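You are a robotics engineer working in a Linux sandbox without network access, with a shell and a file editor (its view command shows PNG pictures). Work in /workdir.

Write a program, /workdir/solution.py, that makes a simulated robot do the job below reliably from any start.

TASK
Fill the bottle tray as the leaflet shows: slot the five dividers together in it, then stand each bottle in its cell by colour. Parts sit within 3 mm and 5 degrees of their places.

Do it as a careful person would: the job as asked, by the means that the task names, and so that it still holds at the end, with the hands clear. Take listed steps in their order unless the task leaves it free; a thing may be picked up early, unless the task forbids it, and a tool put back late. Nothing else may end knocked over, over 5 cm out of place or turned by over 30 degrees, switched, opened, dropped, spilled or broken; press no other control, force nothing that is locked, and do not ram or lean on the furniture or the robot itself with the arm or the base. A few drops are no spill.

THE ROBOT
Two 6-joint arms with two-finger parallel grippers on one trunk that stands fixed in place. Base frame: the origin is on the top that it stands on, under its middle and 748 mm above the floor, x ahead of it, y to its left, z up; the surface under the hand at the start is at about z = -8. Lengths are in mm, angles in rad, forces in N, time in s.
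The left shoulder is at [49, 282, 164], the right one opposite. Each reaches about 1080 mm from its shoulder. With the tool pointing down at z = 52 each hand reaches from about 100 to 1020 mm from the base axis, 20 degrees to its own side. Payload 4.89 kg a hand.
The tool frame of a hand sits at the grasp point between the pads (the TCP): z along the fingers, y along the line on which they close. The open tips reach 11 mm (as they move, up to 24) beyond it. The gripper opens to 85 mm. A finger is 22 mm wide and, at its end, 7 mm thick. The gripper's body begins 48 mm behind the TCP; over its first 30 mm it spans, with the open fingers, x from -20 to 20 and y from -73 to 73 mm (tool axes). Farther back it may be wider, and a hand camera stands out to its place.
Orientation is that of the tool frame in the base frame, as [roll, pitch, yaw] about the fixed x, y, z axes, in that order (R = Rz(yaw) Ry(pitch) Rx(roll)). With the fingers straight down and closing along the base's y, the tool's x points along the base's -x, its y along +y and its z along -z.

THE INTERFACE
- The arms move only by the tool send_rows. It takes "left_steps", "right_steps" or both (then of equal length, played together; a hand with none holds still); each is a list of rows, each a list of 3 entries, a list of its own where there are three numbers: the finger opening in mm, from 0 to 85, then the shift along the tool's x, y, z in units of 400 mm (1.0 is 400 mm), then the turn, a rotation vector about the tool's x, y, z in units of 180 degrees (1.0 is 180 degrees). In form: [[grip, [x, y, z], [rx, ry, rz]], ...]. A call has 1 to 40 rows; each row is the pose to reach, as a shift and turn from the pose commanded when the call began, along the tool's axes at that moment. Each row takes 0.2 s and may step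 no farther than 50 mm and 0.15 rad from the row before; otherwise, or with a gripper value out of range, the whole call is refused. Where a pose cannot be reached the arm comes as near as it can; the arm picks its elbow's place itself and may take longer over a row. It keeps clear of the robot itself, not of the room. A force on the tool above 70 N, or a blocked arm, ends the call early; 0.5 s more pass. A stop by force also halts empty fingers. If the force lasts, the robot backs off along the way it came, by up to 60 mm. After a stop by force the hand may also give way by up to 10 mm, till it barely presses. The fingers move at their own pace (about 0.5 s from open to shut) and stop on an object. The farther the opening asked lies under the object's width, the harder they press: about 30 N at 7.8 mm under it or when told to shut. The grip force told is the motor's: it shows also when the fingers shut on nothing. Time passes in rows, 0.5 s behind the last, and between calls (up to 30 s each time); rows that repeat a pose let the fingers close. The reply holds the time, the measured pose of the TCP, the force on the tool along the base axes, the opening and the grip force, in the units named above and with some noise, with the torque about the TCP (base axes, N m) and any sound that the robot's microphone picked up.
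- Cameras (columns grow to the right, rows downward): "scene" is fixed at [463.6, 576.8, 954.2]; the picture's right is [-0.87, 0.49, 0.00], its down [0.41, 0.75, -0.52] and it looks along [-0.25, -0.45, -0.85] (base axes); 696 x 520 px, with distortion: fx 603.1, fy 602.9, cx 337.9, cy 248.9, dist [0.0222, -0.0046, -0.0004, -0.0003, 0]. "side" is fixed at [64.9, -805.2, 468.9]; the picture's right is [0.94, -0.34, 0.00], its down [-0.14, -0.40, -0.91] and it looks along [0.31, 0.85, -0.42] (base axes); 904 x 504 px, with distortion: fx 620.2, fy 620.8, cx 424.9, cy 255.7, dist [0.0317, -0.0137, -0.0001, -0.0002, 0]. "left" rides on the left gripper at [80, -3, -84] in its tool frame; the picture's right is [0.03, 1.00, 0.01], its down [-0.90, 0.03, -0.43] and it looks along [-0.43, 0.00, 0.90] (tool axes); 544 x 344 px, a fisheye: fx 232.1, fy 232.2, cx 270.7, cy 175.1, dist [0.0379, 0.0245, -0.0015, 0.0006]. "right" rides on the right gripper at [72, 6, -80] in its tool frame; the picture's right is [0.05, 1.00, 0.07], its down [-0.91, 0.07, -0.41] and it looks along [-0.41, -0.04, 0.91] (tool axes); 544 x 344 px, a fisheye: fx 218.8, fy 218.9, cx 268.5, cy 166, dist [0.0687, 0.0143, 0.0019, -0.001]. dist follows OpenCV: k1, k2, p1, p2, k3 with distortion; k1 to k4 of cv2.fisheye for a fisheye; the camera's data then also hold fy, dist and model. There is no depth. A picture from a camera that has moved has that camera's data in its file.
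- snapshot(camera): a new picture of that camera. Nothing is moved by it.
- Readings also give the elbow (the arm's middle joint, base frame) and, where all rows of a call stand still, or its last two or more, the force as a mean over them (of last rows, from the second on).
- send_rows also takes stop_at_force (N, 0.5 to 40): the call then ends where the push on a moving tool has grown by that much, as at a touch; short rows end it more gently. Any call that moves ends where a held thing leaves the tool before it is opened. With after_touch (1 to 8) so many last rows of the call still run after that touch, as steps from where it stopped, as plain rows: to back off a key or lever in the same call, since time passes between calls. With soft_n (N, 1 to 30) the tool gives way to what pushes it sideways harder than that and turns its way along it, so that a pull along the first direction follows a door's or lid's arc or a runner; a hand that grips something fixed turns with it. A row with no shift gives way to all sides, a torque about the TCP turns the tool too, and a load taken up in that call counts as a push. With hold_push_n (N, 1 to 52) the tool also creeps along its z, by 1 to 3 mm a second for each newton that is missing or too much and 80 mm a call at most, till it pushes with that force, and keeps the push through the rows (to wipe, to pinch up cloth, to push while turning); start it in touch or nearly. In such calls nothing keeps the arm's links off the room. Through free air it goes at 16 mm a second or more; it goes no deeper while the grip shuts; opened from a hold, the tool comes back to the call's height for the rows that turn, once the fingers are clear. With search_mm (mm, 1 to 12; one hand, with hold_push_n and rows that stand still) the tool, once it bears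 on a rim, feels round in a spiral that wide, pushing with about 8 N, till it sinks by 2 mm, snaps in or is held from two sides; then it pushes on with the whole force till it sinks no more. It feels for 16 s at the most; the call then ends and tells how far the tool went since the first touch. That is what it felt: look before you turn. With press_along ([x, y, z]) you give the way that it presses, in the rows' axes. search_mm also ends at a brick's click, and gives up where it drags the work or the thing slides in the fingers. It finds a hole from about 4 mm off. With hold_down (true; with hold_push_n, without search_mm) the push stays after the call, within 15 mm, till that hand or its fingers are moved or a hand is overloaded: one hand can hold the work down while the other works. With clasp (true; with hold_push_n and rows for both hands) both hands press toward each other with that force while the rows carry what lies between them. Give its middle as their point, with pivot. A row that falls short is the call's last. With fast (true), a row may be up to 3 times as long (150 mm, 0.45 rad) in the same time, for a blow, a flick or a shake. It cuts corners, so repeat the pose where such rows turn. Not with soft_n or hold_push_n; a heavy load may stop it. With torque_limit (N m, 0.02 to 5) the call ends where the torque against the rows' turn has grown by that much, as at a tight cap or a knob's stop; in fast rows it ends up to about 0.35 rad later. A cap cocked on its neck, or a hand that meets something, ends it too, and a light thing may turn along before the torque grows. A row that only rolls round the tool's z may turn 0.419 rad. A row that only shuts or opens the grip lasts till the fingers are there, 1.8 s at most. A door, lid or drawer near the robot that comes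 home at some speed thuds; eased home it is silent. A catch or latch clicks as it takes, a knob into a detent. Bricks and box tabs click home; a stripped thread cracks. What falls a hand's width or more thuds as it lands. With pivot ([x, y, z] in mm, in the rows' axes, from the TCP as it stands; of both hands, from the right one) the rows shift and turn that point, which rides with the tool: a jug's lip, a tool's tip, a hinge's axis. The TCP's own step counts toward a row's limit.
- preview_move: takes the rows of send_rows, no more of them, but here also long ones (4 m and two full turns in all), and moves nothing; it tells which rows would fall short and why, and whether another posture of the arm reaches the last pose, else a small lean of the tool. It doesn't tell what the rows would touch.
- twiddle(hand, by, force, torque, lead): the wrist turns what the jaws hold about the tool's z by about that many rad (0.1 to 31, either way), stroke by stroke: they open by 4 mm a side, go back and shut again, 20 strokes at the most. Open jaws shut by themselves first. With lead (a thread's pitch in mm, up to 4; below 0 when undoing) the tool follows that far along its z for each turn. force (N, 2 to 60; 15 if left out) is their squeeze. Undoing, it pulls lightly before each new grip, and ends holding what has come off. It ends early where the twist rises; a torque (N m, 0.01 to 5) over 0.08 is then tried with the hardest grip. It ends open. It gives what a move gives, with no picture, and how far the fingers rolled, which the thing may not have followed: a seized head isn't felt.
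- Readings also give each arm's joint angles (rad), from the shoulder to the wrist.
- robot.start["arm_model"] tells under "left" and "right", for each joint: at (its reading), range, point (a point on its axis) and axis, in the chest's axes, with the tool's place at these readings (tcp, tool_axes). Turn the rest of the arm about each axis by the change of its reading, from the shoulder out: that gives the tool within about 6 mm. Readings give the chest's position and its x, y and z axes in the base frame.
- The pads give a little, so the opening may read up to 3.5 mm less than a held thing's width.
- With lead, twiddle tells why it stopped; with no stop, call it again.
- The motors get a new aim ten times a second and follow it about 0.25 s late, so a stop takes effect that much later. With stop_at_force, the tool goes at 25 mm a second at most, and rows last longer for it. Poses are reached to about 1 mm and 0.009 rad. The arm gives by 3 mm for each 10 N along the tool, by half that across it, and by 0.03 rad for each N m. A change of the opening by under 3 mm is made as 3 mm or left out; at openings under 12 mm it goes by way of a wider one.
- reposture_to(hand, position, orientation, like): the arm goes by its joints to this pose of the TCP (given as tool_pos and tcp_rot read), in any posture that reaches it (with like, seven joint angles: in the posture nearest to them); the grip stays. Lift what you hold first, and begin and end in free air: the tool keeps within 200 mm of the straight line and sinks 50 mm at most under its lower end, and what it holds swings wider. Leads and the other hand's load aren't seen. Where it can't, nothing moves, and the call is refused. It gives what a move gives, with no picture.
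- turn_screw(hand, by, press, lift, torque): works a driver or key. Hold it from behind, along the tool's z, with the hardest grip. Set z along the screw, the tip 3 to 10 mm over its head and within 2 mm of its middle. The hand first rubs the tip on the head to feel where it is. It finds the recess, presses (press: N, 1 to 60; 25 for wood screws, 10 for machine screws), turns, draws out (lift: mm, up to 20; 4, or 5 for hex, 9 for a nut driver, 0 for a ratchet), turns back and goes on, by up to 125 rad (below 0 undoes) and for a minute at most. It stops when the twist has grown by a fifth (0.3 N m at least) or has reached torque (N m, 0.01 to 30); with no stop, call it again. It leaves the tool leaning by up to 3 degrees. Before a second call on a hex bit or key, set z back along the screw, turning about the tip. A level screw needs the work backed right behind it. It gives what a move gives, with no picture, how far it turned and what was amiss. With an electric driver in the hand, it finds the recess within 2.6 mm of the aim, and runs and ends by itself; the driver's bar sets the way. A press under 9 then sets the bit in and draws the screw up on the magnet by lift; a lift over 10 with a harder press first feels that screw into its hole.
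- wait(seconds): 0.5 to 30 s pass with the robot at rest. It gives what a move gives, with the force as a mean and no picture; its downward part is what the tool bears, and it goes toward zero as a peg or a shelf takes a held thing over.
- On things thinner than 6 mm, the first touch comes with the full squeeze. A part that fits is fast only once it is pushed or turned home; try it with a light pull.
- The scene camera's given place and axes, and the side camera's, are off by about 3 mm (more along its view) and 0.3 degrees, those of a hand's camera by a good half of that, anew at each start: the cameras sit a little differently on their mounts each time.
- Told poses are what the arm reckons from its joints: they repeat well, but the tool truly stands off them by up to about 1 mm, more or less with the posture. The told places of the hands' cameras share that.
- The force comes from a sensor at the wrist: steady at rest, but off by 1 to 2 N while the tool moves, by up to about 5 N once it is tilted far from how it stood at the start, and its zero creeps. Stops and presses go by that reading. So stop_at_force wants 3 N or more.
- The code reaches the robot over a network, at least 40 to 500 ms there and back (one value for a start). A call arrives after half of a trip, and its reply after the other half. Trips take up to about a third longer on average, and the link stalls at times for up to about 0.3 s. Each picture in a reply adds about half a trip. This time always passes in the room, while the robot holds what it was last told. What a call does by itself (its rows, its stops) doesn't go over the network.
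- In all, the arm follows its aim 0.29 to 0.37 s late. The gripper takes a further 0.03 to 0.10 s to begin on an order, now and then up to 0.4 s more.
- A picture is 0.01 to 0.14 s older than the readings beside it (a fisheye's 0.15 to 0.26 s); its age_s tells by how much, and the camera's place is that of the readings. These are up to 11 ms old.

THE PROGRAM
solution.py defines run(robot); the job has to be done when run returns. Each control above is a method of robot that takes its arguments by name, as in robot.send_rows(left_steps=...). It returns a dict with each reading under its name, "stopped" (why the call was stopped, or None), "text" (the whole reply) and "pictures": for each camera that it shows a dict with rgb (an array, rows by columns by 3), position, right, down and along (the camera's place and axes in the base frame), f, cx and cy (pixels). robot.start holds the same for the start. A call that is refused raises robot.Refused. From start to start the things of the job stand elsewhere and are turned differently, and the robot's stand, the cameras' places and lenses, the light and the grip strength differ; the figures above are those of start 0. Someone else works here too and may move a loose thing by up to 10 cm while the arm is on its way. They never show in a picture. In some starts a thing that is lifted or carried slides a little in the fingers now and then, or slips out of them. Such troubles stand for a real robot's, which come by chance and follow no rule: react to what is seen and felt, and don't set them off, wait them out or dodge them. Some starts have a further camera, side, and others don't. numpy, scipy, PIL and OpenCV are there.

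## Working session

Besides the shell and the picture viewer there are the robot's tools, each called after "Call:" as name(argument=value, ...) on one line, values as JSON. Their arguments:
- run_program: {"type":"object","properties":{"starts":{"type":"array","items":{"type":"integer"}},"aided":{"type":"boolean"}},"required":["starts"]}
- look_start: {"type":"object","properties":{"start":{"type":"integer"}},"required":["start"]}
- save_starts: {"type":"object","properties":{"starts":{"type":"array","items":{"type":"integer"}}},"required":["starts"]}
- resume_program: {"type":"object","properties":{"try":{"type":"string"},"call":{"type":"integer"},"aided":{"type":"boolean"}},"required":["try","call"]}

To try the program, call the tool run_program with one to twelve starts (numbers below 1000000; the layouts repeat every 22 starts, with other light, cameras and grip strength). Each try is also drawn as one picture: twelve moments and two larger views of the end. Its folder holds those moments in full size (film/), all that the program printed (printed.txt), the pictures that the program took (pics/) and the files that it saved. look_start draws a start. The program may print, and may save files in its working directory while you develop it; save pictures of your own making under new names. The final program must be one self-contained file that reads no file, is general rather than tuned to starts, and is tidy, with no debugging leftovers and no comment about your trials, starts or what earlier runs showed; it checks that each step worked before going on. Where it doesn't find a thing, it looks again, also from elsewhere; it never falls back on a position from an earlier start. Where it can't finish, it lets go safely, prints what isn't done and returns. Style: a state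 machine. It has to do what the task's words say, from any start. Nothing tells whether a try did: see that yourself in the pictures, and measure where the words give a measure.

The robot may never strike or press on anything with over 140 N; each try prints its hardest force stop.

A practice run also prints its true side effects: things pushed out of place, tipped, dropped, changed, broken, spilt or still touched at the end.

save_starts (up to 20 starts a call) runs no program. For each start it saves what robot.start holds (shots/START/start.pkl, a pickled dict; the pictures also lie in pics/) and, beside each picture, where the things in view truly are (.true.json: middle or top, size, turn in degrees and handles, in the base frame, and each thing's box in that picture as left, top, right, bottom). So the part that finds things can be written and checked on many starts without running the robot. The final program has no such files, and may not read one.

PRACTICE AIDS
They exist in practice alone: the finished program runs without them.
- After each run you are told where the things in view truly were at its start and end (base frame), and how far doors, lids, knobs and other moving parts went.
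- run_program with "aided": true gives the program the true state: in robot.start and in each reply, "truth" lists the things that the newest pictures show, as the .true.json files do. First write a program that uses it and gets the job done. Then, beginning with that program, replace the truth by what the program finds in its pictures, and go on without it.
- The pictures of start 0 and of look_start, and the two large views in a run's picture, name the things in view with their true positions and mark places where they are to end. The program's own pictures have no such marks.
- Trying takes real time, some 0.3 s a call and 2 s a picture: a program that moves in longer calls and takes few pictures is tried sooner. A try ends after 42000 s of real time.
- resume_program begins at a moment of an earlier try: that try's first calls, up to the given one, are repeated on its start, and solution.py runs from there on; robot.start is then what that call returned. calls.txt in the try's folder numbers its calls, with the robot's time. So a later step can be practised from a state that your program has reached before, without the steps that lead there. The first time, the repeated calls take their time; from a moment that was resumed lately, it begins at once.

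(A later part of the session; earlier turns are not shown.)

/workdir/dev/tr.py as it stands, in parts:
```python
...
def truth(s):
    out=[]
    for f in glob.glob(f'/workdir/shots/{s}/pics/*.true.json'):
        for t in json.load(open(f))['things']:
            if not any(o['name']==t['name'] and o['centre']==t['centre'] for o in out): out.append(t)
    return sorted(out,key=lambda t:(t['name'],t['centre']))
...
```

View /workdir/runs/024_start151/film.png

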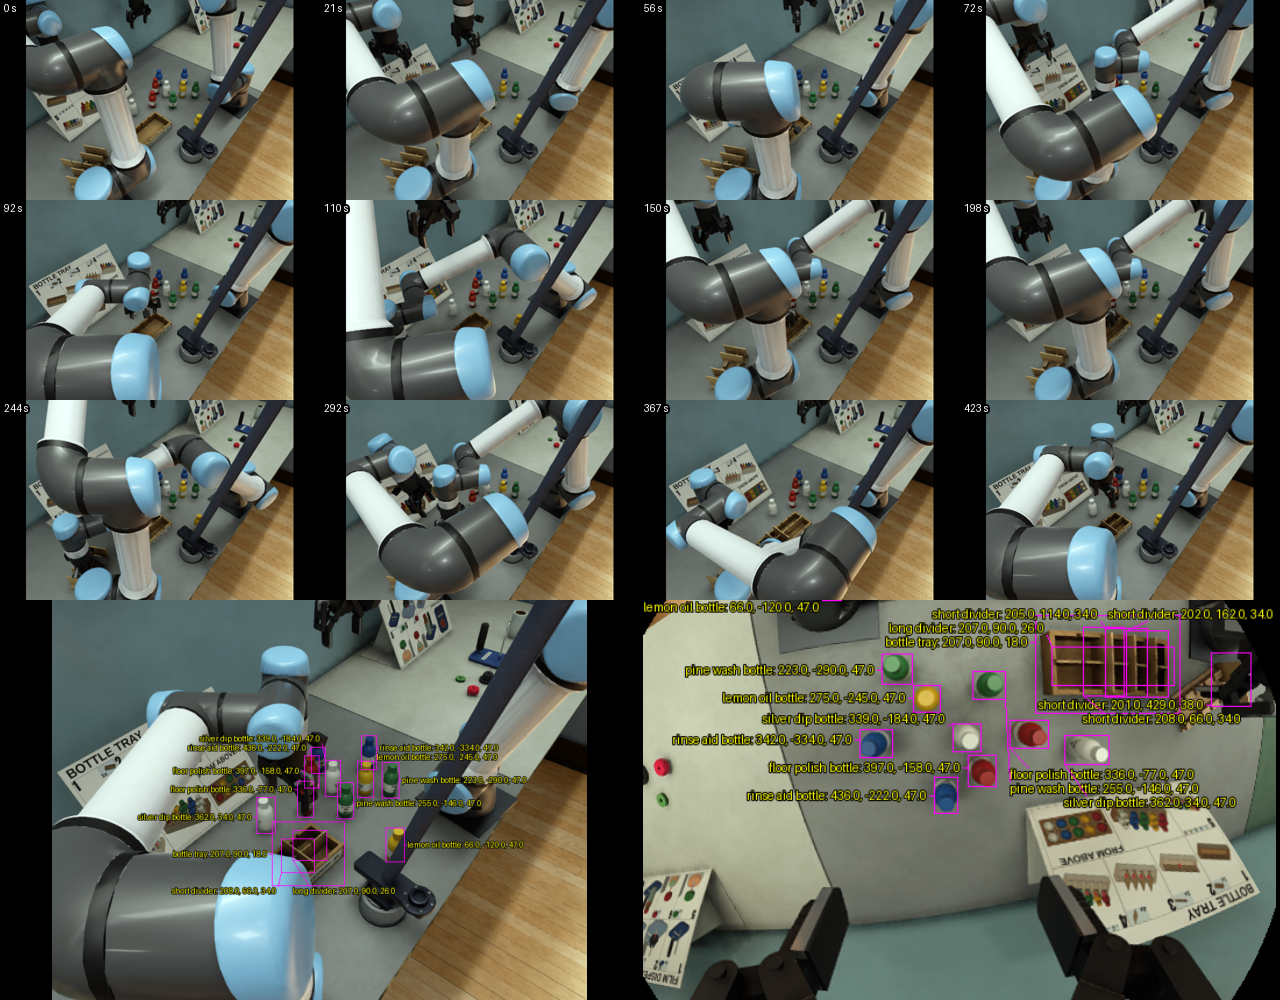

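```bash
cd /workdir && cat runs/024_start151/printed.txt; cat dev/parts/70_hands.py dev/parts/75_grips.py; cat dev/dry.py
```

```text
Not in place: short divider, red bottle, yellow bottle, green bottle, blue bottle, white bottle, red bottle, yellow bottle, green bottle, blue bottle, white bottle


# ---------------------------------------------------------------------------- both hands

SAFE_HEIGHT = 365.0
ARM_CLEARANCE = 35.0
HAND_CAMERA = np.array([78.0, 0.0, -82.0])


class Setback(Exception):
    """A step did not go as planned."""


class NoWay(Setback):
    """A hand cannot get to where it should."""


def other_hand(hand):
    return HANDS[hand == "left"]


def viewpoint(point, bearing, slant, distance):
    """A tool pose whose camera looks at the point from that bearing, slant from the upright, and distance."""
    eye = apply(pose(point, Z * bearing), distance * np.array([np.sin(slant), 0, np.cos(slant)]))
    return tool_down(eye, bearing, 0.35 - slant) @ pose(-HAND_CAMERA)


class Hands(Driver):
    """Moves the arms about among the things and each other, and takes the pictures."""

    def __init__(self, robot, bench):
        super().__init__(robot)
        self.bench = bench
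        self.arms = {hand: Arm(hand, robot.start) for hand in HANDS}
        self.load = dict.fromkeys(HANDS)

    def nearest_first(self, point):
        return sorted(HANDS, key=lambda hand: np.linalg.norm(point - self.arms[hand].base))

    def holds(self, hand):
        return bool(self.load[hand]) and self.width(hand) > 1.8

    def balls(self, hand, at=None):
        """The arm with its load, as it stands or at that pose."""
        at = self.at(hand) if at is None else at
        load = [carried(at, self.load[hand].balls())] if self.load[hand] else []
        return np.vstack([self.arms[hand].balls(at, self.width(hand))] + load)

    def view(self, camera):
        balls = [self.arms[hand].solve(self.at(hand)[None])[2][0][0] if hand == camera
                 else self.arms[hand].balls(self.at(hand), self.width(hand)) for hand in HANDS]
        gripper = (self.at(camera), self.width(camera)) if camera in HANDS else ()
        return View(camera, self.picture(camera), self.bench.mounts[camera], self.bench.table, np.vstack(balls), *gripper)

    def fixed_views(self):
        return [self.view(camera) for camera in self.bench.mounts if camera not in HANDS]

    def space(self, hand, alone=False, opening=None, without=None):
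        """The hand's free space as it is, or empty at that opening; alone, the other arm is taken to give way."""
        robot_balls = self.balls(other_hand(hand))[:4 if alone else None]
        things = [thing for thing in self.bench.things() if thing is not without]
        load = self.load[hand].balls() if self.load[hand] and opening is None else None
        opening = max(self.opening[hand], self.width(hand)) if opening is None else opening
        return Space(self.arms[hand], self.at(hand), opening, self.bench.table, things, robot_balls, load)

    def move(self, hand, way, **options):
        stop = self.follow(hand, way, **options)
        if stop:
            raise Setback(stop)

    def way_to(self, hand, goal):
        """A way to the goal that is free and that the arm can take, or None."""
        way = self.space(hand).route(self.aim[hand], goal)
        return way if way is not None and self.reaches(hand, way) else None

    def go(self, hand, goal, then=()):
        """Takes the hand to the goal; first the other arm makes room for this way and for the poses to come."""
        way = self.space(hand, alone=True).route(self.aim[hand], goal)
        if way is not None:
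            ahead = np.vstack([self.balls(hand, at) for at in [goal, *then]])
            self.make_room(other_hand(hand), ahead, np.vstack([self.balls(hand, at) for at in way[::3]]))
            way = self.way_to(hand, goal)
        if way is None or gap_to_balls(ahead, self.balls(other_hand(hand))) < 4:
            raise NoWay("there is no free way")
        self.move(hand, way)

    def make_room(self, hand, ahead, passed):
        """Parks the hand with its arm as clear as it gets of the balls where the other arm will be, or will pass."""
        def clearance(at):
            own = self.balls(hand, at)[4:]
            return sum(weight * min(gap_to_balls(own, balls), ARM_CLEARANCE) for weight, balls in ((0.75, ahead), (0.25, passed)))

        now = clearance(self.at(hand))
        if now == ARM_CLEARANCE or self.load[hand]:
            return
        arm = self.arms[hand]
        spots = [tool_down((*(arm.base[:2] + radius * np.array([np.cos(heading), arm.side * np.sin(heading)])), height), np.pi)
                 for height in (420, 560) for heading in (0.55, 0.8, 0.3, 1.1, 0.0, -0.4, -0.8) for radius in (355, 280, 480)]
        scores = [clearance(at) if room > 3 else now for at, room in zip(spots, self.space(hand).room(spots))]
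        for k in np.argsort(np.negative(scores), kind="stable")[:8]:
            way = self.way_to(hand, spots[k]) if scores[k] > now else None
            if way is not None:
                self.move(hand, way)
                return

    def try_go(self, hand, goal, then=()):
        try:
            self.go(hand, goal, then)
        except NoWay:
            return False
        return True

    def look_from(self, hand, station):
        """The view from that pose, in a list that is empty if the hand cannot get there."""
        return [self.view(hand)] if self.try_go(hand, station) else []

    def stations(self, hand, point, distance, turn):
        """Poses round a point for the hand to look from, as steep and as near to that distance as it can get."""
        bearings = np.linspace(-np.pi, np.pi, 12, endpoint=False) + turn
        rings = np.array([[viewpoint(point, bearing, slant, distance + farther) for bearing in bearings]
                          for farther in (0, 90) for slant in (0.42, 0.75)])
        space = self.space(hand, alone=True)
        free = np.array([space.room(ring) > 3 for ring in rings]) & (rings[..., 2, 3] > self.bench.table + 145)
        stations = rings[free.argmax(0), np.arange(len(bearings))][free.any(0)]
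        return stations[np.argsort(self.arms[hand].solve(stations)[0][:, 5])]

    def look_round(self, point, distance, count, hand=None, turn=0.0):
        """Views of a point from up to so many sides, by that hand or else by the one that gets farthest round it."""
        choices = [(each, self.stations(each, point, distance, turn)) for each in self.nearest_first(point) if hand in (each, None)]
        hand, stations = max(choices, key=lambda choice: len(choice[1]))
        chosen = np.unique(((np.arange(count) + 0.5) / count * len(stations)).astype(int))[:len(stations)]
        return [view for station in stations[chosen] for view in self.look_from(hand, station)]

    def watch(self, hand, part, poses):
        """Brings the hand's camera to where it sees the part's face while the other hand is at these poses."""
        busy = np.vstack([self.balls(other_hand(hand), at) for at in poses])
        screen = self.arms[other_hand(hand)].balls(poses[0], 20.0)
        stations = np.array([self.aim[hand]] + [
            viewpoint(part.middle, bearing, slant, distance) for distance in (270, 350) for slant in (0.75, 0.95)
            for bearing in yaw_of(part.at) + np.linspace(0, 2 * np.pi, 12, endpoint=False)])
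        eyes = stations[:, :3, :3] @ HAND_CAMERA + stations[:, :3, 3]
        rays, distances = unit(eyes - part.middle), np.linalg.norm(eyes - part.middle, axis=1)
        facing = np.hypot(*rays[:, :2].T) if part.kind == "bottle" else np.abs(rays @ part.at[:3, 1])
        off_axis = angle_between(-rays, stations[:, :3, 2] - 0.36 * stations[:, :3, 0])
        costs = distances / 100 - 6 * facing + 1.5 * (np.arange(len(eyes)) > 0)
        costs += np.linalg.norm(eyes - self.arms[hand].base, axis=1) / 400
        good = (self.space(hand).room(stations) > 3) & (facing > 0.3) & (off_axis < 0.45) & (distances < 500)
        good &= (gap_to_balls(chain(eyes, part.middle + 90 * rays, 20, 8), screen) > 0) & (stations[:, 2, 3] > self.bench.table + 145)
        for k in [k for k in np.argsort(costs) if good[k] and gap_to_balls(self.balls(hand, stations[k]), busy) > 15][:4]:
            way = self.way_to(hand, stations[k]) if k else []
            if way is not None:
                self.move(hand, way)
                return True
        return False


# ---------------------------------------------------------------------------- choosing a grip

PAD = 11.0
APPROACH, LOOK_RISE = 32.0, 23.0
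LIFT = {"long": 85.0, "short": 85.0, "bottle": 25.0}
ARRIVAL = {"long": 85.0, "short": 90.0, "bottle": 128.0}
ENTRY = {"long": 62.0, "short": 66.0, "bottle": 80.0}
HANDOVER_COST, MOST_COST = 45.0, 125.0
DRAGS = np.array([pose(turn=Z * k * np.pi / 12)[:3, 0] * length for length in (40, 80) for k in range(24)])
SKEWS = (0.07, 0.13, 0.16, 0.22, 0.29, 0.36, 0.44, 0.52, 0.6)
MEETINGS = np.array([
    tool_down((x, y, z), yaw, lean) @ pose(turn=X * roll) for x, y, z, yaw, lean, roll in
    itertools.product((340, 420, 260), (0, 90, -90), (250, 330), (0, 0.5, -0.5), (0, 0.4, -0.4), (0, 0.35, -0.35))])


class Grip:
    """How a hand holds a part.

    frame lies between the pads and has the tool's axes; it is given in the part's frame. The openings
    are those to take and to leave the part with, and give is how much shallower the fingers may hold it.
    To reach farther, the pads may come askew by skew; the part then lines up with them as it is lifted.
    """

    def __init__(self, frame, width, openings, give, cost, skew=0.0):
        self.point, self.width, self.give, self.cost = frame[:3, 3], width, give, cost
        self.slack = 2 * PAD * abs(skew)
        self.openings = (openings[0] + self.slack, openings[1])
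        self.tool = frame @ pose(Z * (PAD - tip_reach(width)))
        self.taking = pose(self.point, X * skew) @ pose(-self.point) @ self.tool

    def way_up(self, at, rise, tilt):
        """The tool poses that draw the part out along its own upright, unless it lies, and raise it."""
        held, found = inverse(self.tool), inverse(self.taking)
        drawn = rise if self.slack else 20.0 * (tilt < 1.1)
        way = [at @ pose((found - held)[:3, 3] + by * held[:3, 2]) for by in (0, drawn)]
        return way + [raised(way[-1], rise - drawn)]

    def sweep(self):
        """The points that the fingertips pass as they shut, as balls in the tool frame."""
        return np.array([(x, side * opening / 2, tip_reach(opening) - 2, 0) for x in (-10, -5, 0, 5, 10) for side in (-1, 1)
                         for opening in np.linspace(self.width, self.openings[0], 4)])


def face_grip(kind, x, z, lean, cost, skew=0.0):
    _, thickness, height = SIZES[kind]
    return Grip(tool_down((x, 0, z), 0, lean), thickness, (16.0, 14.0), min(z, height - z) + 1, cost, skew)


def placing_grips(kind, skews=(0.0,)):
    """Grips that leave the part's lower end free to go into the tray, the handiest first."""
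    top, leans = SIZES[kind][2], (0, 0.3, -0.3, 0.55, -0.55, 0.8, -0.8)
    if kind == "bottle":
        return [Grip(tool_down(Z * (top - 8), 0, lean), 2 * CAP_RADIUS, (48.0, 34.0), 4, 20 * abs(lean))
                for lean in leans + (1.05, -1.05, 1.3, -1.3)]
    spots = [(20, 12), (-20, 12), (32, 12), (-32, 12), (20, 2), (-20, 2)] if kind == "short" else [(0, 8), (48, 8), (-48, 8)]
    grips = [face_grip(kind, x, top - inset, lean, 20 * abs(lean) + 7 * k, skew)
             for k, (x, inset) in enumerate(spots) for lean in leans for skew in skews]
    return sorted(grips, key=lambda grip: grip.cost)


def holding_grips(kind):
    """Grips that serve to hold the part out to the other hand: round a bottle's body, on a divider's faces or edges."""
    length, _, height = SIZES[kind]
    leans = np.linspace(-np.pi, np.pi, 16, endpoint=False)
    if kind == "bottle":
        grips = [Grip(tool_down(Z * z, 0, lean), 2 * BOTTLE_RADIUS, (60.0, 56.0), 2, 6 * abs(np.cos(lean)) + k)
                 for k, z in enumerate((42, 20)) for lean in leans]
    else:
        corners = itertools.product((length / 2 - 14, 14 - length / 2), (12, height - 12))
        grips = [face_grip(kind, x, z, lean, 0) for x, z in corners for lean in leans]
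        spots = (28, -28, 0, 42, -42) if kind == "short" else (48, -48, 0, 96, -96, 114, -114)
        ways = [(np.eye(4), 6, 4), (pose(turn=Y * 0.35), 6, 13), (pose(turn=Y * -0.35), 6, 13), (pose(Z * (2 - PAD)), 1, 20)]
        grips += [Grip(pose((x, 0, height / 2), X * side * np.pi / 2) @ way, height, (height + 15, height + 15), give, cost + k)
                  for k, x in enumerate(spots) for side in (-1, 1) for way, give, cost in ways]

    def clear_of_palm(grip):
        balls = tool_balls(grip.width)
        palm = carried(grip.tool, balls[balls[:, 2] < -65])
        return (depth_in([Thing(kind, np.eye(4))], palm[:, :3]) + palm[:, 3]).max() < -12

    return list(filter(clear_of_palm, grips))


def spins(kind):
    """The turns about its upright that leave a part as it is."""
    count = 16 if kind == "bottle" else 2
    return np.array([pose(turn=Z * 2 * np.pi * k / count) for k in range(count)])


def backed(at, by):
    """Tool poses drawn back in the plane of the pads: upward where that is upright, else along the fingers."""
    closing, pointing, back = at[..., :3, 1], at[..., :3, 2], at.copy()
    back[..., :3, 3] += by * unit(Z - closing * closing[..., 2:] - 2 * np.abs(closing[..., 2:]) * pointing)
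    return back


def lookout(pick):
    """From where a hand looks at the part before it takes it."""
    return raised(backed(pick, APPROACH), LOOK_RISE)


def tightness(room):
    """The cost of having so little room; it is infinite where there is none."""
    return np.where(room > -2, 0.6 * np.maximum(10 - room, 0) + 30 * (room < 0.5), np.inf)


class Move:
    """One hand's plan to take a part, maybe from a giver's move, and to put it in its place or else to hand it on.

    spin turns the grip round the part where it is taken, and end_spin where it is put; end_spin is None to hand it on.
    """

    def __init__(self, hand, part, place, grip, spin, end_spin, cost):
        self.hand, self.part, self.place, self.grip = hand, part, place, grip
        self.spin, self.end_spin, self.cost = spin, end_spin, cost
        self.giver, self.watched, self.entry = None, False, ENTRY[part.kind]
        self.tries = self.setbacks = 0

    @property
    def pick(self):
        return self.part.at @ self.spin @ self.grip.taking

    @property
    def engaged(self):
        """Whether the part has to stay in its place while it is put right: a short divider would draw the long one out."""
        return self.entry < ENTRY[self.part.kind]


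class Planner:
    """Chooses how to bring one part to one place; failures are the hands and poses at which taking has gone wrong."""

    def __init__(self, hands, part, place, failures):
        self.hands, self.part, self.place, self.failures = hands, part, place, failures
        self.bench, self.spins = hands.bench, spins(part.kind)
        self.others = [thing for thing in self.bench.things() if thing is not part]

    def shunning(self, hand, picks):
        costs = np.zeros(len(picks))
        for at in (at for failed_hand, at in self.failures if failed_hand == hand):
            apart = inverse(at) @ picks
            costs += (np.linalg.norm(apart[:, :3, 3], axis=1) < 45) * (6 + 14 * (np.linalg.norm(turn_of(apart), axis=1) < 0.6))
        return costs

    def shoulder_room(self, hand, tool, poses):
        """The least gap between the arm's shoulder and the part, held with the tool at that pose, on its way up from each of the poses."""
        load = carried(inverse(tool), Thing(self.part.kind, np.eye(4)).balls())
        way = [raised(poses, by) for by in (40, 100)]
        return np.min([gap_to_balls(carried(at, load), self.hands.arms[hand].solve(at)[2][0][:, :7]) for at in way], axis=0)

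    def pick_costs(self, hand, grip):
        """For each spin, the cost of taking the part where it is."""
        picks = self.part.at @ self.spins @ grip.taking
        space = self.hands.space(hand, True, grip.openings[0], self.part)
        way = [backed(picks, grip.give), backed(picks, APPROACH), grip.way_up(picks, LIFT[self.part.kind] + 30, self.part.tilt)[-1]]
        wishes = [space.room(picks), self.hands.space(hand, True, 85.0, self.part).room(lookout(picks))]
        rooms = [space.room(poses) for poses in way] + [self.shoulder_room(hand, grip.taking, picks)]
        costs = tightness(np.min(rooms, axis=0)) + self.shunning(hand, picks)
        costs[depth_in(self.others, carried(picks, grip.sweep())[..., :3]).max(1) > -1.5] = np.inf
        return costs + sum(np.minimum(tightness(room), 15) for room in wishes) / 3

    def put_costs(self, hand, grip, tool=None):
        """For each spin, the cost of putting the part in its place; tool is the hand's pose at the part, if not the grip's own."""
        tool = grip.tool if tool is None else tool
        puts = self.bench.goal(self.place) @ self.spins @ tool
        space = self.hands.space(hand, True, grip.openings[1], self.part)
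        rooms = [space.room(raised(puts, share * ARRIVAL[self.part.kind])) for share in (0, 0.5, 1)]
        return tightness(np.min(rooms + [self.shoulder_room(hand, tool, puts)], axis=0))

    def ways_to_put(self, hand):
        """The grips with which the hand can put the part in its place: cost, grip and best spin."""
        costs = ((grip, self.put_costs(hand, grip)) for grip in placing_grips(self.part.kind))
        return [(grip.cost + cost.min(), grip, self.spins[cost.argmin()]) for grip, cost in costs if cost.min() < np.inf]

    def spin_as_held(self, move):
        """The best spin with which the move's hand can put the part in its place as it now holds it, or None."""
        load = self.hands.load[move.hand].at
        turns = turn_of(inverse(self.hands.at(move.hand) @ load) @ self.bench.goal(self.place) @ self.spins)
        costs = self.put_costs(move.hand, move.grip, inverse(load)) + np.linalg.norm(turns, axis=1)
        return self.spins[costs.argmin()] if costs.min() < np.inf else None

    def direct_move(self, grips):
        """The handiest move by which one hand brings the part to the place, or None."""
        part, goal, best = self.part, self.bench.goal(self.place), None
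        engaged = self.bench.sits_in(part, self.place)
        for grip, (rank, hand) in itertools.product(grips, enumerate(self.hands.nearest_first(part.middle))):
            taking, putting = (self.hands.arms[hand].solve(at @ self.spins @ tool) for at, tool in ((part.at, grip.taking), (goal, grip.tool)))
            if not (taking[1].any() and putting[1].any()) or best and best.cost < grip.cost + 14 * rank + 3:
                continue
            rolls = [taking[0][:, 5], putting[0][:, 5]]
            total = grip.cost + 14 * rank + np.add.outer(self.pick_costs(hand, grip), self.put_costs(hand, grip))
            total += (40 if engaged else 0.4) * np.abs(np.subtract.outer(*rolls)) + 0.2 * np.add.outer(*np.abs(rolls))
            first, last = np.unravel_index(total.argmin(), total.shape)
            if total.min() < (best.cost if best else np.inf):
                best = Move(hand, part, self.place, grip, self.spins[first], self.spins[last], total.min())
        if best and engaged:
            best.entry = max(part.at[2, 3] - goal[2, 3], 0) + 2
        return best

    def first_move(self):
        """The handiest move that brings the part to the place, or on its way there; or None."""
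        kind = self.part.kind
        best = self.direct_move(placing_grips(kind))
        for skew in SKEWS if kind != "bottle" and self.part.tilt < 0.3 and not self.bench.tray.covers(self.part.middle, 40) else ():
            best = best or self.direct_move(placing_grips(kind, (skew, -skew)))
        if best and (best.engaged or best.cost < HANDOVER_COST + 5):
            return best
        placers = [hand for hand in HANDS if self.ways_to_put(hand)]
        for hand, grip in itertools.product(HANDS if placers else (), holding_grips(kind) + placing_grips(kind)):
            total = grip.cost + HANDOVER_COST * (1 if other_hand(hand) in placers else 1.6) + self.pick_costs(hand, grip)
            if total.min() < (best.cost if best else np.inf):
                best = Move(hand, self.part, self.place, grip, self.spins[total.argmin()], None, total.min())
        return best

    def handover(self, held):
        """The pose at which the move that holds the part offers it, and the other hand's move; or None."""
        taker, load = other_hand(held.hand), self.hands.load[held.hand]
        ways = self.ways_to_put(taker) + [(2 * HANDOVER_COST + grip.cost, grip, None) for grip in holding_grips(load.kind)]
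        fingers = np.vstack([tool_balls(held.grip.width), tool_balls(held.grip.openings[1])])
        for (cost, grip, end_spin), spin in itertools.product(sorted(ways, key=lambda way: way[0]), self.spins):
            taken = load.at @ spin @ grip.tool
            if 0.9 < angle_between(taken[:3, 2], Z) < 2.4 and gap_to_balls(carried(taken, tool_balls(grip.openings[0])), fingers) > 14:
                offer = self.meeting(held.hand, taken, grip)
                if offer is not None:
                    move = Move(taker, self.part, self.place, grip, spin, end_spin, cost)
                    move.giver = held
                    return offer, move
        return None

    def meeting(self, giver, taken, grip):
        """A pose for the giver at which both tools point down and toward each other; taken is the taker's pose in its frame."""
        hands, taker = self.hands, other_hand(giver)
        down, across = unit(Z + taken[:3, 2]), unit(Z - taken[:3, 2]) * hands.arms[taker].side
        between = stacked([hands.load[giver].middle], np.stack([np.cross(across, down), across, down], -1))
        offers = raised(MEETINGS, self.bench.table) @ inverse(between)
        offers = offers[hands.space(giver, True).room(offers) > 12]
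        for way in (lambda at: at, lookout):
            offers = offers[hands.space(taker, True, 85.0).room(way(offers @ taken)) > 12]
        for offer in offers[self.shunning(taker, offers @ taken) == 0][:40]:
            pick, giving = offer @ taken, hands.arms[giver].balls(offer, hands.width(giver))
            way = [(pick, grip.openings[0]), (backed(pick, APPROACH), grip.openings[0]), (lookout(pick), 85.0)]
            if min(gap_to_balls(hands.arms[taker].balls(*step), giving) for step in way) > 12:
                return offer
        return None

    def may_drag(self):
        """Whether the part has fallen, and could be put in its place if only it could be taken."""
        fallen = not self.bench.rests(self.part) and not self.bench.sits_in(self.part, self.place)
        return fallen and any(self.ways_to_put(hand) for hand in HANDS)

    def drag(self, tried):
        """A hand, its pose with the shut fingertips on the part, and a shift toward free room that is unlike those tried; or None."""
        part, hands = self.part, self.hands
        outline = apply(part.at, edges_of(part, part.middle + 500 * Z)[:, :3])
        ways = outline + np.linspace(0, 1, 9)[:, None, None, None] * DRAGS[:, None]
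        depths = depth_in(self.others, ways)
        rubbing = np.maximum(depths - np.maximum(depths[0], -3), 0).sum(2).mean(0)
        costs = rubbing + np.maximum(depths[-1].max(1), -50) + 0.3 * np.maximum(np.abs(part.middle[0] + DRAGS[:, 0] - 330) - 130, 0)
        costs += sum(40 * (angle_between(DRAGS, shift) < 0.5) for shift in tried)
        for shift, hand, share in itertools.product(DRAGS[np.argsort(costs)[:10]], hands.nearest_first(part.middle), (0.5, 0.25, 0)):
            ahead = np.clip(np.linalg.norm(part.size) * unit(shift) @ part.at[:3, :3], -part.size, part.size) / 2
            point = part.middle + Z * part.size[1] / 2 + part.at[:3, :3] @ (share * ahead * [part.kind != "bottle", 0, 1])
            poses = np.array([tool_down(point, yaw, lean) @ pose(-Z * FINGER_REACH) for lean in (0, 0.5, -0.5) for yaw in np.arange(8) * np.pi / 4])
            space = hands.space(hand, True, 0.0, part)
            rooms = np.min([space.room(pose(by) @ poses) for by in (0 * Z, shift / 2, shift, 70 * Z)], axis=0)
            if rooms.max() > 0:
                return hand, poses[np.argmax(rooms > min(rooms.max(), 8) - 1)], shift
        return None
from common import *
import tr
LEAF=pickle.load(open('leaf.pkl','rb'))
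class Fake:
    class Refused(Exception): pass
    def __init__(s,st):
        s.start=tr.start(st); s.r={k:v for k,v in s.start.items() if k!='pictures'}; s.rows=0; s.width=None
    def preview_move(s,**k): return dict(text='')
    def send_rows(s,**k):
        for h in HANDS:
            if h+'_steps' in k:
                g,sh,tu=k[h+'_steps'][-1]; T=pose(s.r[h+'_tool_pos']); T[:3,:3]=Rotation.from_euler('xyz',s.r[h+'_tcp_rot']).as_matrix()
                T=T@pose(np.array(sh)*400,np.array(tu)*np.pi); s.r[h+'_tool_pos']=T[:3,3].tolist(); s.r[h+'_tcp_rot']=Rotation.from_matrix(T[:3,:3]).as_euler('xyz').tolist()
                s.r[h+'_grip_width']=s.width(h,g); s.r['time_s']+=0.2*len(k[h+'_steps'])+0.7
        return dict(s.r,stopped=None,text='')
class Dry(Job):
    def __init__(s,st):
        f=Fake(st); super().__init__(f); f.width=lambda h,g: max([g]+[m.grip.width for m in (s.move,s.move and s.move.giver) if m and m.hand==h]); s.st=st
        s.hands.view=lambda c:None; s.bench.update=lambda *a,**k:None; s.bench.calibrate=lambda *a:True; s.bench.track_tray=lambda *a:True; s.bench.read_leaflet=lambda *a:None
    def survey(s):
        b=s.bench; T=true_things(tr.truth(s.st)); tray=[t for t in T if t.kind=='tray'][0]; b.table=tray.at[2,3]; b.put_tray(tray.at); b.loose=[t for t in T if t is not tray]; b.place_rack()
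        L=LEAF.get(s.st); b.leaflet=Thing('leaflet',L if L is not None else pose((565,tray.at[1,3],b.table+10),-Z*np.pi/2)@pose(turn=-X*LEAFLET_LEAN))
        b.places+=[Place('bottle',pose((x,y,TRAY_FLOOR)),c) for (y,x),c in zip(itertools.product(CELL_ROWS,CELL_COLUMNS),COLOURS*2)]
        b.complete=lambda:True
        for h,sd in zip(HANDS,(1,-1)):
            x,y,yaw=MIDDLE_STATIONS[-1]; s.hands.follow(h,[tool_down((x,sd*y,SAFE_HEIGHT),sd*yaw)])
        s.focus=b.tray.middle
        return s.calibrate
    def measure(s,**k): return True
    def fit_held(s,*a): pass
    def check(s): s.hands.move(s.move.hand,[raised(s.hands.aim[s.move.hand],30)]); s.hands.grip(s.move.hand,85.); return s.choose
    def press(s): return s.check
    def inspect(s): return s.finish
    def search(s): s.searches+=1; return s.choose if s.searches<4 else s.finish
def dry(st,verbose=True):
    j=Dry(st); state=j.survey; out=[]; t0=time.time(); worst=0
    while state:
        n=state.__name__; t1=time.time(); state=j.step(state); worst=max(worst,time.time()-t1); m=j.move
        if n=='feel': out.append('feel%d'%j.hands.reading['time_s'])
        if n=='drag': out.append('DRAG')
        if n=='carry' and m: out.append('%s%s%s%s'%(m.part.kind[0] if m.part.kind!='long' else 'G',m.hand[0].upper(),('%d'%m.grip.cost) if m.grip.cost else '',('' if m.watched else '-')+('k%.2f'%(m.grip.slack/22) if m.grip.slack else '')))
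        if n=='recover': out.append('!!')
    print(st,' '.join(out),'t=%d cpu %.0f worst %.1f'%(j.hands.reading['time_s'],time.time()-t0,worst),flush=True); return j
if __name__=='__main__':
    for st in map(int,sys.argv[1:]) if sys.argv[1:] else list(range(19))+[41,20,21]: dry(st)
```

Call:
save_starts(starts=[151,163,173,195,217,239,261,283,185,207,229,251,176,198,220,181,203,225,192,214])

```text
shots/151: start.pkl, pics/000_scene.true.json, pics/000_right.true.json, pics/000_left.true.json, pics/000_side.true.json
shots/163: start.pkl, pics/000_scene.true.json, pics/000_right.true.json, pics/000_left.true.json, pics/000_side.true.json
shots/173: start.pkl, pics/000_scene.true.json, pics/000_right.true.json, pics/000_left.true.json, pics/000_side.true.json
shots/195: start.pkl, pics/000_scene.true.json, pics/000_right.true.json, pics/000_left.true.json, pics/000_side.true.json
shots/217: start.pkl, pics/000_scene.true.json, pics/000_right.true.json, pics/000_left.true.json, pics/000_side.true.json
shots/239: start.pkl, pics/000_scene.true.json, pics/000_right.true.json, pics/000_left.true.json, pics/000_side.true.json
shots/261: start.pkl, pics/000_scene.true.json, pics/000_right.true.json, pics/000_left.true.json, pics/000_side.true.json
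shots/283: start.pkl, pics/000_scene.true.json, pics/000_right.true.json, pics/000_left.true.json, pics/000_side.true.json
shots/185: start.pkl, pics/000_scene.true.json, pics/000_right.true.json, pics/000_left.true.json, pics/000_side.true.json
shots/207: start.pkl, pics/000_scene.true.json, pics/000_right.true.json, pics/000_left.true.json, pics/000_side.true.json
shots/229: start.pkl, pics/000_scene.true.json, pics/000_right.true.json, pics/000_left.true.json, pics/000_side.true.json
shots/251: start.pkl, pics/000_scene.true.json, pics/000_right.true.json, pics/000_left.true.json, pics/000_side.true.json
shots/176: start.pkl, pics/000_scene.true.json, pics/000_right.true.json, pics/000_left.true.json, pics/000_side.true.json
shots/198: start.pkl, pics/000_scene.true.json, pics/000_right.true.json, pics/000_left.true.json, pics/000_side.true.json
shots/220: start.pkl, pics/000_scene.true.json, pics/000_right.true.json, pics/000_left.true.json, pics/000_side.true.json
shots/181: start.pkl, pics/000_scene.true.json, pics/000_right.true.json, pics/000_left.true.json, pics/000_side.true.json
shots/203: start.pkl, pics/000_scene.true.json, pics/000_right.true.json, pics/000_left.true.json, pics/000_side.true.json
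shots/225: start.pkl, pics/000_scene.true.json, pics/000_right.true.json, pics/000_left.true.json, pics/000_side.true.json
shots/192: start.pkl, pics/000_scene.true.json, pics/000_right.true.json, pics/000_left.true.json, pics/000_side.true.json
shots/214: start.pkl, pics/000_scene.true.json, pics/000_right.true.json, pics/000_left.true.json, pics/000_side.true.json
```

```bash
cd /workdir && cat dev/common.py dev/tr.py; ls shots | tr '\n' ' '; cat dev/parts/60_bench.py
```

```text
import sys,glob,pickle,time
sys.path.insert(0,'/workdir/dev')
from mont import mont
exec(compile(''.join(open(f).read() for f in sorted(glob.glob('/workdir/dev/parts/*.py'))),'/workdir/dev/all.py','exec'))
open('/workdir/dev/all.py','w').write(''.join(open(f).read() for f in sorted(glob.glob('/workdir/dev/parts/*.py'))))
np.set_printoptions(precision=2,suppress=True,linewidth=200)
NAMES={'floor':'red','lemon':'yellow','pine':'green','rinse':'blue','silver':'white'}
def true_things(truth):
    out=[]
    for t in truth:
        kind={'bottle tray':'tray','long divider':'long','short divider':'short'}.get(t['name'],'bottle' if t['name'].endswith(' bottle') and t['name'].split()[0] in NAMES else None)
        if kind: out.append(Thing(kind,pose(t['centre'][:2]+[t['foot_top_z'][0]],Z*np.radians(t['yaw'])),NAMES.get(t['name'].split()[0])))
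    return out
def load(s):
    D=pickle.load(open(glob.glob(f'/workdir/runs/00[67]_start{s}/shots.pkl')[0],'rb'))
    arms={h:Arm(h,D['start']) for h in HANDS}; mounts={h:np.zeros(6) for h in HANDS+('scene',)}; V=[]
    for x in D['shots']:
        h=x['cam'] if x['cam'] in HANDS else None
        balls=np.vstack([arms[a].balls(x['at'][a],x['width'][a]) if a!=h else arms[a].solve(x['at'][a][None])[2][0][0] for a in HANDS])
        v=View(x['cam'],x['pic'],mounts[x['cam']],-4,balls,x['at'].get(h),x['width'].get(h)); v.tag=x['tag']; V.append(v)
    return V,true_things(D['truth']),mounts
def draw(view,things,others=(),scale=2,crop=None,gain=140):
    im=cv2.resize(np.clip(view.rgb[...,::-1]*gain,0,255).astype(np.uint8),None,fx=scale,fy=scale,interpolation=cv2.INTER_CUBIC)
    for c in cv2.findContours(cv2.resize(view.gripper|(view.sight<9000).astype(np.uint8),None,fx=scale,fy=scale),cv2.RETR_LIST,cv2.CHAIN_APPROX_NONE)[0]: cv2.drawContours(im,[c],-1,(120,60,0),1)
    P=[]
    for t in things:
        p=Profiles(t,view,others,3.0)
        for px,st in zip(p.pixels,p.strength):
            q=(px+0.5)*scale-0.5; P.append(q); cv2.circle(im,tuple((q*16).round().astype(int)),12,(0,255,0) if st[4:9].max()>0.035 and 3<st.argmax()<9 else (255,0,255),-1,cv2.LINE_AA,4)
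    if crop and P:
        c=np.mean([np.min(P,0),np.max(P,0)],0).astype(int); x0=max(0,c[0]-crop[0]//2); y0=max(0,c[1]-crop[1]//2); im=im[y0:y0+crop[1],x0:x0+crop[0]]
    return im[::-1,::-1].copy() if view.hand else im
STARTS=[1,2,3,4,5,6,7,9,10,11,16,18,21,41]
class Rec:
    def __init__(s,name):
        s.D=pickle.load(open(glob.glob(f'/workdir/runs/{name}/shots.pkl')[0],'rb')); s.shots=s.D['shots']; s.arms={h:Arm(h,s.D['start']) for h in HANDS}
    def view(s,k,mounts=None):
        x=s.shots[k]; h=x['cam'] if x['cam'] in HANDS else None; p=dict(x['pic']); p['rgb']=cv2.imdecode(p['rgb'],1)
        balls=np.vstack([s.arms[a].balls(x['at'][a],x['width'][a]) if a!=h else s.arms[a].solve(x['at'][a][None])[2][0][0] for a in HANDS])
        v=View(x['cam'],p,(mounts or x['mounts'])[x['cam']],x['table'],balls,x['at'].get(h),x['width'].get(h)); v.tag=x['tag']; return v
    def things(s,k):
        x=s.shots[k]; T=[Thing(*t) for t in x['things']]
        return T+[Thing(x['part'][0],x['at'][h]@l,x['part'][1]) for h,l in x['load'].items() if l is not None]
    def truth(s,k): return [(t['name'],t['centre'],t['yaw'],t.get('tilt')) for t in s.shots[k]['truth'] or []]
import json,glob,pickle,numpy as np
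def truth(s):
    out=[]
    for f in glob.glob(f'/workdir/shots/{s}/pics/*.true.json'):
        for t in json.load(open(f))['things']:
            if not any(o['name']==t['name'] and o['centre']==t['centre'] for o in out): out.append(t)
    return sorted(out,key=lambda t:(t['name'],t['centre']))
def start(s): return pickle.load(open(f'/workdir/shots/{s}/start.pkl','rb'))
if __name__=='__main__':
  for s in range(19):
    d=start(s)
    print('==',s,d['left_tool_pos'],d['right_tool_pos'],d['left_tcp_rot'],d['right_tcp_rot'],d['chest position'])
    for c,p in d['pictures'].items(): print('   ',c,p['position'],p['along'],p['f'],p['rgb'].shape,p['model'])
    T=truth(s)
    for t in T:
        if 'bottle tray'==t['name'] or 'bottle' not in t['name']: print('   ',t['name'],t['centre'],t['size'],t['yaw'],t['foot_top_z'])
    print('   ',[(t['name'][:2],int(t['centre'][0]),int(t['centre'][1])) for t in T if t['name'].endswith('bottle')], set(tuple(t['size']) for t in T if t['name'].endswith('bottle')))
0 1 10 11 12 13 14 15 151 16 163 17 173 176 18 181 185 192 195 198 2 20 203 207 21 214 217 22 220 225 229 23 239 251 261 283 3 31 4 41 5 53 6 63 7 8 9 

# ---------------------------------------------------------------------------- what is where

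STOCK = {("short", None): len(GROOVES), ("long", None): 1, **{("bottle", colour): len(CELL_ROWS) for colour in COLOURS}}
RESTING_DOUBT = {"bottle": (2, 2, 0, 0, 0, 0), "short": (3, 1.5, 0, 0, 0, 0.02), "long": (4, 1.5, 0, 0, 0, 0.015)}
MOST_RETAKES = 3
TILTED_DOUBT = {"bottle": (0.7, 3, 2, 0.04, 0.01, 0), "short": (1.5, 0.2, 1.5, 0.004, 0.02, 0.004),
                "long": (2, 0.2, 1.5, 0.004, 0.01, 0.003)}


def area_round(point, reach):
    return point[:2] - reach, point[:2] + reach


def tiles(area):
    """Overlapping pieces of an area, each small enough to search for a fallen part."""
    counts = np.ceil((area[1] - area[0] - 120) / 401).astype(int)
    step = (area[1] - area[0] - 120) / counts
    return [(area[0] + step * index, area[0] + step * index + step + 120) for index in np.ndindex(*counts)]


class Place:
    """Where a part belongs, in the tray's frame, and the part that has been put there."""

    def __init__(self, kind, at, colour=None):
        self.wants = Thing(kind, at, colour)
        self.part, self.retakes = None, 0

    @property
    def given_up(self):
        return self.retakes > MOST_RETAKES

    def vacate(self):
        """Takes the part as not in place, so that it is put anew; after too many tries it is left as it is."""
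        self.retakes += 1
        if not self.given_up:
            self.part = None


class Bench:
    """What is known of the things: the tray with its places, the loose parts and the fixtures."""

    def __init__(self, cameras):
        self.mounts = {camera: np.zeros(6) for camera in cameras}
        self.table, self.table_felt = -5.0, False
        self.tray = self.rack = self.leaflet = None
        self.stock, self.loose = dict(STOCK), []
        self.places = [Place("long", pose(Z * TRAY_FLOOR))]
        self.places += [Place("short", pose((x, 0, TRAY_FLOOR), Z * np.pi / 2)) for x in GROOVES]

    def things(self):
        placed = [place.part for place in self.places]
        return [thing for thing in [self.tray, self.rack, self.leaflet] + placed + self.loose if thing]

    def goal(self, place):
        return self.tray.at @ place.wants.at

    def knows_cells(self):
        return any(place.wants.colour for place in self.places)

    def missing(self, kind, colour):
        return self.stock[kind, colour] - sum((thing.kind, thing.colour) == (kind, colour) for thing in self.things())

    def complete(self):
        return bool(self.tray) and self.knows_cells() and not any(self.missing(*sort) for sort in STOCK)

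    def write_off(self):
        """Goes on without the parts that cannot be found."""
        self.stock = {sort: count - self.missing(*sort) for sort, count in self.stock.items()}

    def rests(self, part):
        """Whether a loose part stands as it was set out: a bottle on the table, a divider in the rack."""
        foot = self.table + RACK_FLOOR * (part.kind != "bottle")
        return part.tilt < 0.06 and abs(part.at[2, 3] - foot) < 4 and not self.tray.covers(part.middle)

    def sits_in(self, part, place):
        """Whether a part has entered a place, even if it is not yet right in it."""
        off = inverse(self.goal(place)) @ part.at
        if part.kind == "short":
            return abs(off[1, 0]) < 0.1 and part.tilt < 0.5 and np.hypot(off[0, 3] / 2, off[1, 3]) < 6 and off[2, 3] < SLOT_GRIP
        square = part.kind == "bottle" or abs(off[1, 0]) < 0.1
        return square and part.tilt < 0.25 and np.hypot(*off[:2, 3]) < 6 and off[2, 3] < 40

    def due(self):
        """The parts for the leaflet's first open step, each with its possible places; fallen ones go first, then the back row."""
        steps = [[place for place in step if not place.part] for step in (self.places[:1], self.places[1:5], self.places[5:])]
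        choices = []
        for part in self.loose:
            places = [place for place in next(filter(None, steps), []) if place.wants.name == part.name]
            if places:
                choices.append((part, [place for place in places if self.sits_in(part, place)] or places))
        return sorted(choices, key=lambda choice: (self.rests(choice[0]), self.places.index(choice[1][0]) // 5))

    def fill(self, place, part):
        place.part, part.at = part, self.goal(place)

    def doubt(self, part):
        """Forgets a fallen part that may have been touched, so that it is looked for anew."""
        if part in self.loose and not self.rests(part):
            self.loose.remove(part)

    def put_tray(self, at):
        """Takes the tray, which is alike from both sides, with its front as it was or toward the robot."""
        front = yaw_of(self.tray.at) if self.tray else -np.pi / 2
        self.tray = Thing("tray", at @ pose(turn=Z * np.pi * (abs(wrap(yaw_of(at) - front)) > np.pi / 2)))
        for place in self.places:
            if place.part:
                self.fill(place, place.part)

    def round_tray(self, at, extra=()):
        """The other things, were the tray at this pose."""
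        inside = [Thing(p.wants.kind, at @ p.wants.at) for p in self.places if p.part]
        return inside + self.loose + list(extra)

    def track_tray(self, views, area, held=()):
        """Fits the tray where it was, or else looks for it in the area; tells whether it was seen."""
        at = self.tray and self.tray.at
        for _ in range(2):
            if at is not None:
                tray = Thing("tray", raised(at, self.table - at[2, 3]))
                if Fit(tray, views, self.round_tray(tray.at, held), (2, 2, 0, 0, 0, 0.015), reach=6).holds(0.6, 30):
                    self.put_tray(tray.at)
                    return True
            at = find_tray(views, area, self.table, lambda guess: self.round_tray(guess, held))
            if at is None:
                break
            if not self.tray:
                self.table = at[2, 3]
        return False

    def match_views(self, views, held):
        """Makes the further views agree with the first on where the tray is."""
        tray = Thing("tray", self.tray.at)
        mounts = {view.camera: view.detach() for view in views[1:]}
        Fit(tray, views, self.round_tray(tray.at, held), (2, 2, 0, 0, 0, 0.01), reach=4.5, mounts=mounts)
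        self.put_tray(tray.at)

    def raise_table(self, by):
        self.table += by
        for thing in self.things():
            thing.at = raised(thing.at, by)

    def calibrate(self, views):
        """Fits the cameras' mounts along with the tray, and also the table's height unless that has been felt."""
        tray, doubt = Thing("tray", self.tray.at), (2, 2, 0 if self.table_felt else 3, 0, 0, 0.01)
        before = {camera: mount.copy() for camera, mount in self.mounts.items()}
        if Fit(tray, views, self.round_tray(tray.at), doubt, mounts=self.mounts).holds(0.8, 200):
            self.raise_table(tray.at[2, 3] - self.table)
            self.put_tray(tray.at)
            return True
        for camera, mount in before.items():
            self.mounts[camera][:] = mount
        return False

    def read_leaflet(self, views, area):
        self.leaflet = self.leaflet or find_leaflet(views, area, self.table, self.things())
        colours = self.leaflet and not self.knows_cells() and read_leaflet(self.leaflet, views, self.things())
        if colours:
            cells = itertools.product(CELL_ROWS, CELL_COLUMNS)
            self.places += [Place("bottle", pose((x, y, TRAY_FLOOR)), colour) for (y, x), colour in zip(cells, colours)]

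    def refit(self, part, views):
        if part.tilt < 0.06:
            return Fit(part, views, self.things(), RESTING_DOUBT[part.kind], Z * part.size[2], reach=6)
        return Fit(part, views, self.things(), TILTED_DOUBT[part.kind], Z * part.size[2] / 2, reach=6)

    def verify(self, places, views, off_centre):
        """Empties the places whose part is not seen there, or is a bottle too far off centre; tells whether all was well."""
        self.track_tray(views, area_round(self.tray.middle, 260))
        filled = [place for place in places if place.part and not place.given_up]
        for place in filled:
            part, fit = place.part, self.refit(place.part, views)
            astray = fit.holds() and part.kind == "bottle" and np.hypot(*fit.state[:2]) > off_centre
            if astray or fit.count >= 30 and fit.support < 0.4:
                place.vacate()
                self.loose += [part] * bool(astray and not place.part)
            else:
                part.at = fit.start
        return all(place.part for place in filled)

    def is_free(self, part):
        """Whether a part that stands here would be clear of the tray and of the known parts."""
        if self.tray and self.tray.covers(part.middle, 5):
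            return False
        return not any(other.covers(part.middle, 14) or part.covers(other.middle, 14) for other in self.loose)

    def free_spots(self):
        """Spots on the table round the tray, the freest first."""
        spots = np.array([(x, self.tray.middle[1] + y, self.table) for x in range(160, 480, 40) for y in range(-400, 401, 40)])
        return spots[np.argsort(depth_in(self.things(), spots + 20 * Z))][:40]

    def update(self, views, area, sureness=0.8, spared=()):
        """Refits the loose parts in the area but the spared, forgets those that have gone, and looks whether missing ones stand there."""
        for part in list(self.loose):
            if part not in spared and (part.middle[:2] > area[0]).all() and (part.middle[:2] < area[1]).all():
                fit = self.refit(part, views)
                if not fit.holds(0.5):
                    part.at = fit.start
                    if fit.count >= 40:
                        self.loose.remove(part)
        for kind in RESTING_DOUBT:
            if any(self.missing(*sort) for sort in STOCK if sort[0] == kind):
                guesses = [part for part in find_standing(kind, views, area, self.table) if self.missing(kind, part.colour)]
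                fits = [self.refit(part, views) for part in guesses if self.is_free(part)]
                for fit in sorted(fits, key=lambda fit: -fit.support):
                    part = fit.thing
                    if self.missing(kind, part.colour) and self.is_free(part):
                        again = self.refit(part, views)
                        if again.holds(sureness, 40) and again.end_support > sureness - 0.5:
                            self.adopt(part, views)
        self.place_rack()

    def sightings(self, views, area):
        """For each sort of part that is missing, its best fit in the area, however it may lie."""
        lost = [Thing(kind, np.eye(4), colour) for kind, colour in STOCK if self.missing(kind, colour)]
        return [fit for part in lost for fit in find_fallen(part, views, area, self.table, self.things())[:1]]

    def check_slots(self, part, views):
        """Tells whether a divider's slots are on the edge where they were thought to be; if not, turns its frame over."""
        evidence = part.slot_evidence + slot_evidence(part, views, self.things())
        part.slot_evidence = abs(evidence)
        if evidence < 0:
            part.at = part.at @ pose(Z * part.size[2], X * np.pi)
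        return evidence >= 0

    def adopt(self, part, views):
        """Takes a part as found, loose or right in a place; a tilted bottle's frame is turned so that its y is level."""
        if part.kind == "bottle" and part.tilt > 0.01:
            part.at = part.at @ pose(turn=Z * np.arctan2(part.at[2, 1], part.at[2, 0]))
        self.check_slots(part, views)
        for place in self.places:
            home = Thing(place.wants.kind, self.goal(place), place.wants.colour)
            if not place.part and home.name == part.name and self.sits_in(part, place) and part.tilt < 0.035:
                if np.linalg.norm(part.middle - home.middle) < 1.5:
                    return self.fill(place, part)
        self.loose.append(part)

    def place_rack(self):
        shorts = [part for part in self.loose if part.kind == "short" and self.rests(part)]
        if len(shorts) == len(GROOVES) and np.ptp([part.middle @ shorts[0].at[:3, 0] for part in shorts]) < 12:
            middle = np.mean([part.middle for part in shorts], axis=0)
            self.rack = Thing("rack", pose((*middle[:2], self.table), Z * yaw_of(shorts[0].at)))
```

```bash
cd /workdir/dev && cat > lay.py <<'E'
import tr,os,sys,numpy as np
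S=sorted(map(int,os.listdir('/workdir/shots')),key=lambda s:(s%22,s))
for s in S:
    if sys.argv[1:] and str(s%22) not in sys.argv[1:]: continue
    T=tr.truth(s); f=lambda n:[(t['centre'][:2],t['yaw']) for t in T if t['name']==n]
    print(s%22,s,f('bottle tray'),f('long divider'),len(f('short divider')),sum(t['name'].endswith(' bottle') for t in T))
E
python lay.py 19 9 0 5 16 1
```

```text
0 0 [([342.0, 88.0], -79.0)] [([262.0, 390.0], 32.0)] 4 10
0 22 [([342.0, 88.0], -79.0)] [([262.0, 390.0], 32.0)] 4 10
0 176 [([342.0, 88.0], -79.0)] [([262.0, 390.0], 32.0)] 4 10
0 198 [([342.0, 88.0], -79.0)] [([262.0, 390.0], 32.0)] 4 10
0 220 [([342.0, 88.0], -79.0)] [([262.0, 390.0], 32.0)] 4 10
1 1 [([231.0, 122.0], -46.0)] [([300.0, 412.0], -26.0)] 4 10
1 23 [([231.0, 122.0], -46.0)] [([300.0, 412.0], -26.0)] 4 10
5 5 [([253.0, -36.0], -79.0)] [([194.0, 224.0], -1.0)] 4 10
5 181 [([253.0, -36.0], -79.0)] [([194.0, 224.0], -1.0)] 4 10
5 203 [([253.0, -36.0], -79.0)] [([194.0, 224.0], -1.0)] 4 10
5 225 [([253.0, -36.0], -79.0)] [([194.0, 224.0], -1.0)] 4 10
9 9 [([298.0, 1070.0], 45.0)] [([320.0, 1359.0], 1.0)] 4 10
9 31 [([298.0, 1070.0], 45.0)] [([320.0, 1359.0], 1.0)] 4 10
9 53 [([298.0, 1070.0], 45.0)] [([320.0, 1359.0], 1.0)] 4 10
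9 163 [([340.0, 17.0], 45.0)] [([361.0, 306.0], 1.0)] 4 10
9 185 [([298.0, 1070.0], 45.0)] [([320.0, 1359.0], 1.0)] 4 10
9 207 [([298.0, 1070.0], 45.0)] [([320.0, 1359.0], 1.0)] 4 10
9 229 [([298.0, 1070.0], 45.0)] [([320.0, 1359.0], 1.0)] 4 10
9 251 [([298.0, 1070.0], 45.0)] [([320.0, 1359.0], 1.0)] 4 10
16 16 [([231.0, 153.0], -7.0)] [([301.0, 353.0], 21.0)] 4 10
16 192 [([231.0, 153.0], -7.0)] [([301.0, 353.0], 21.0)] 4 10
16 214 [([231.0, 153.0], -7.0)] [([301.0, 353.0], 21.0)] 4 10
19 41 [([207.0, 91.0], -87.0)] [([240.0, 369.0], 33.0)] 4 10
19 63 [([207.0, 91.0], -87.0)] [([240.0, 369.0], 33.0)] 4 10
19 151 [([207.0, 91.0], -87.0)] [([240.0, 369.0], 33.0)] 4 10
19 173 [([207.0, 91.0], -87.0)] [([240.0, 369.0], 33.0)] 4 10
19 195 [([207.0, 91.0], -87.0)] [([240.0, 369.0], 33.0)] 4 10
19 217 [([207.0, 91.0], -87.0)] [([240.0, 369.0], 33.0)] 4 10
19 239 [([207.0, 91.0], -87.0)] [([240.0, 369.0], 33.0)] 4 10
19 261 [([207.0, 91.0], -87.0)] [([240.0, 369.0], 33.0)] 4 10
19 283 [([207.0, 91.0], -87.0)] [([240.0, 369.0], 33.0)] 4 10
```

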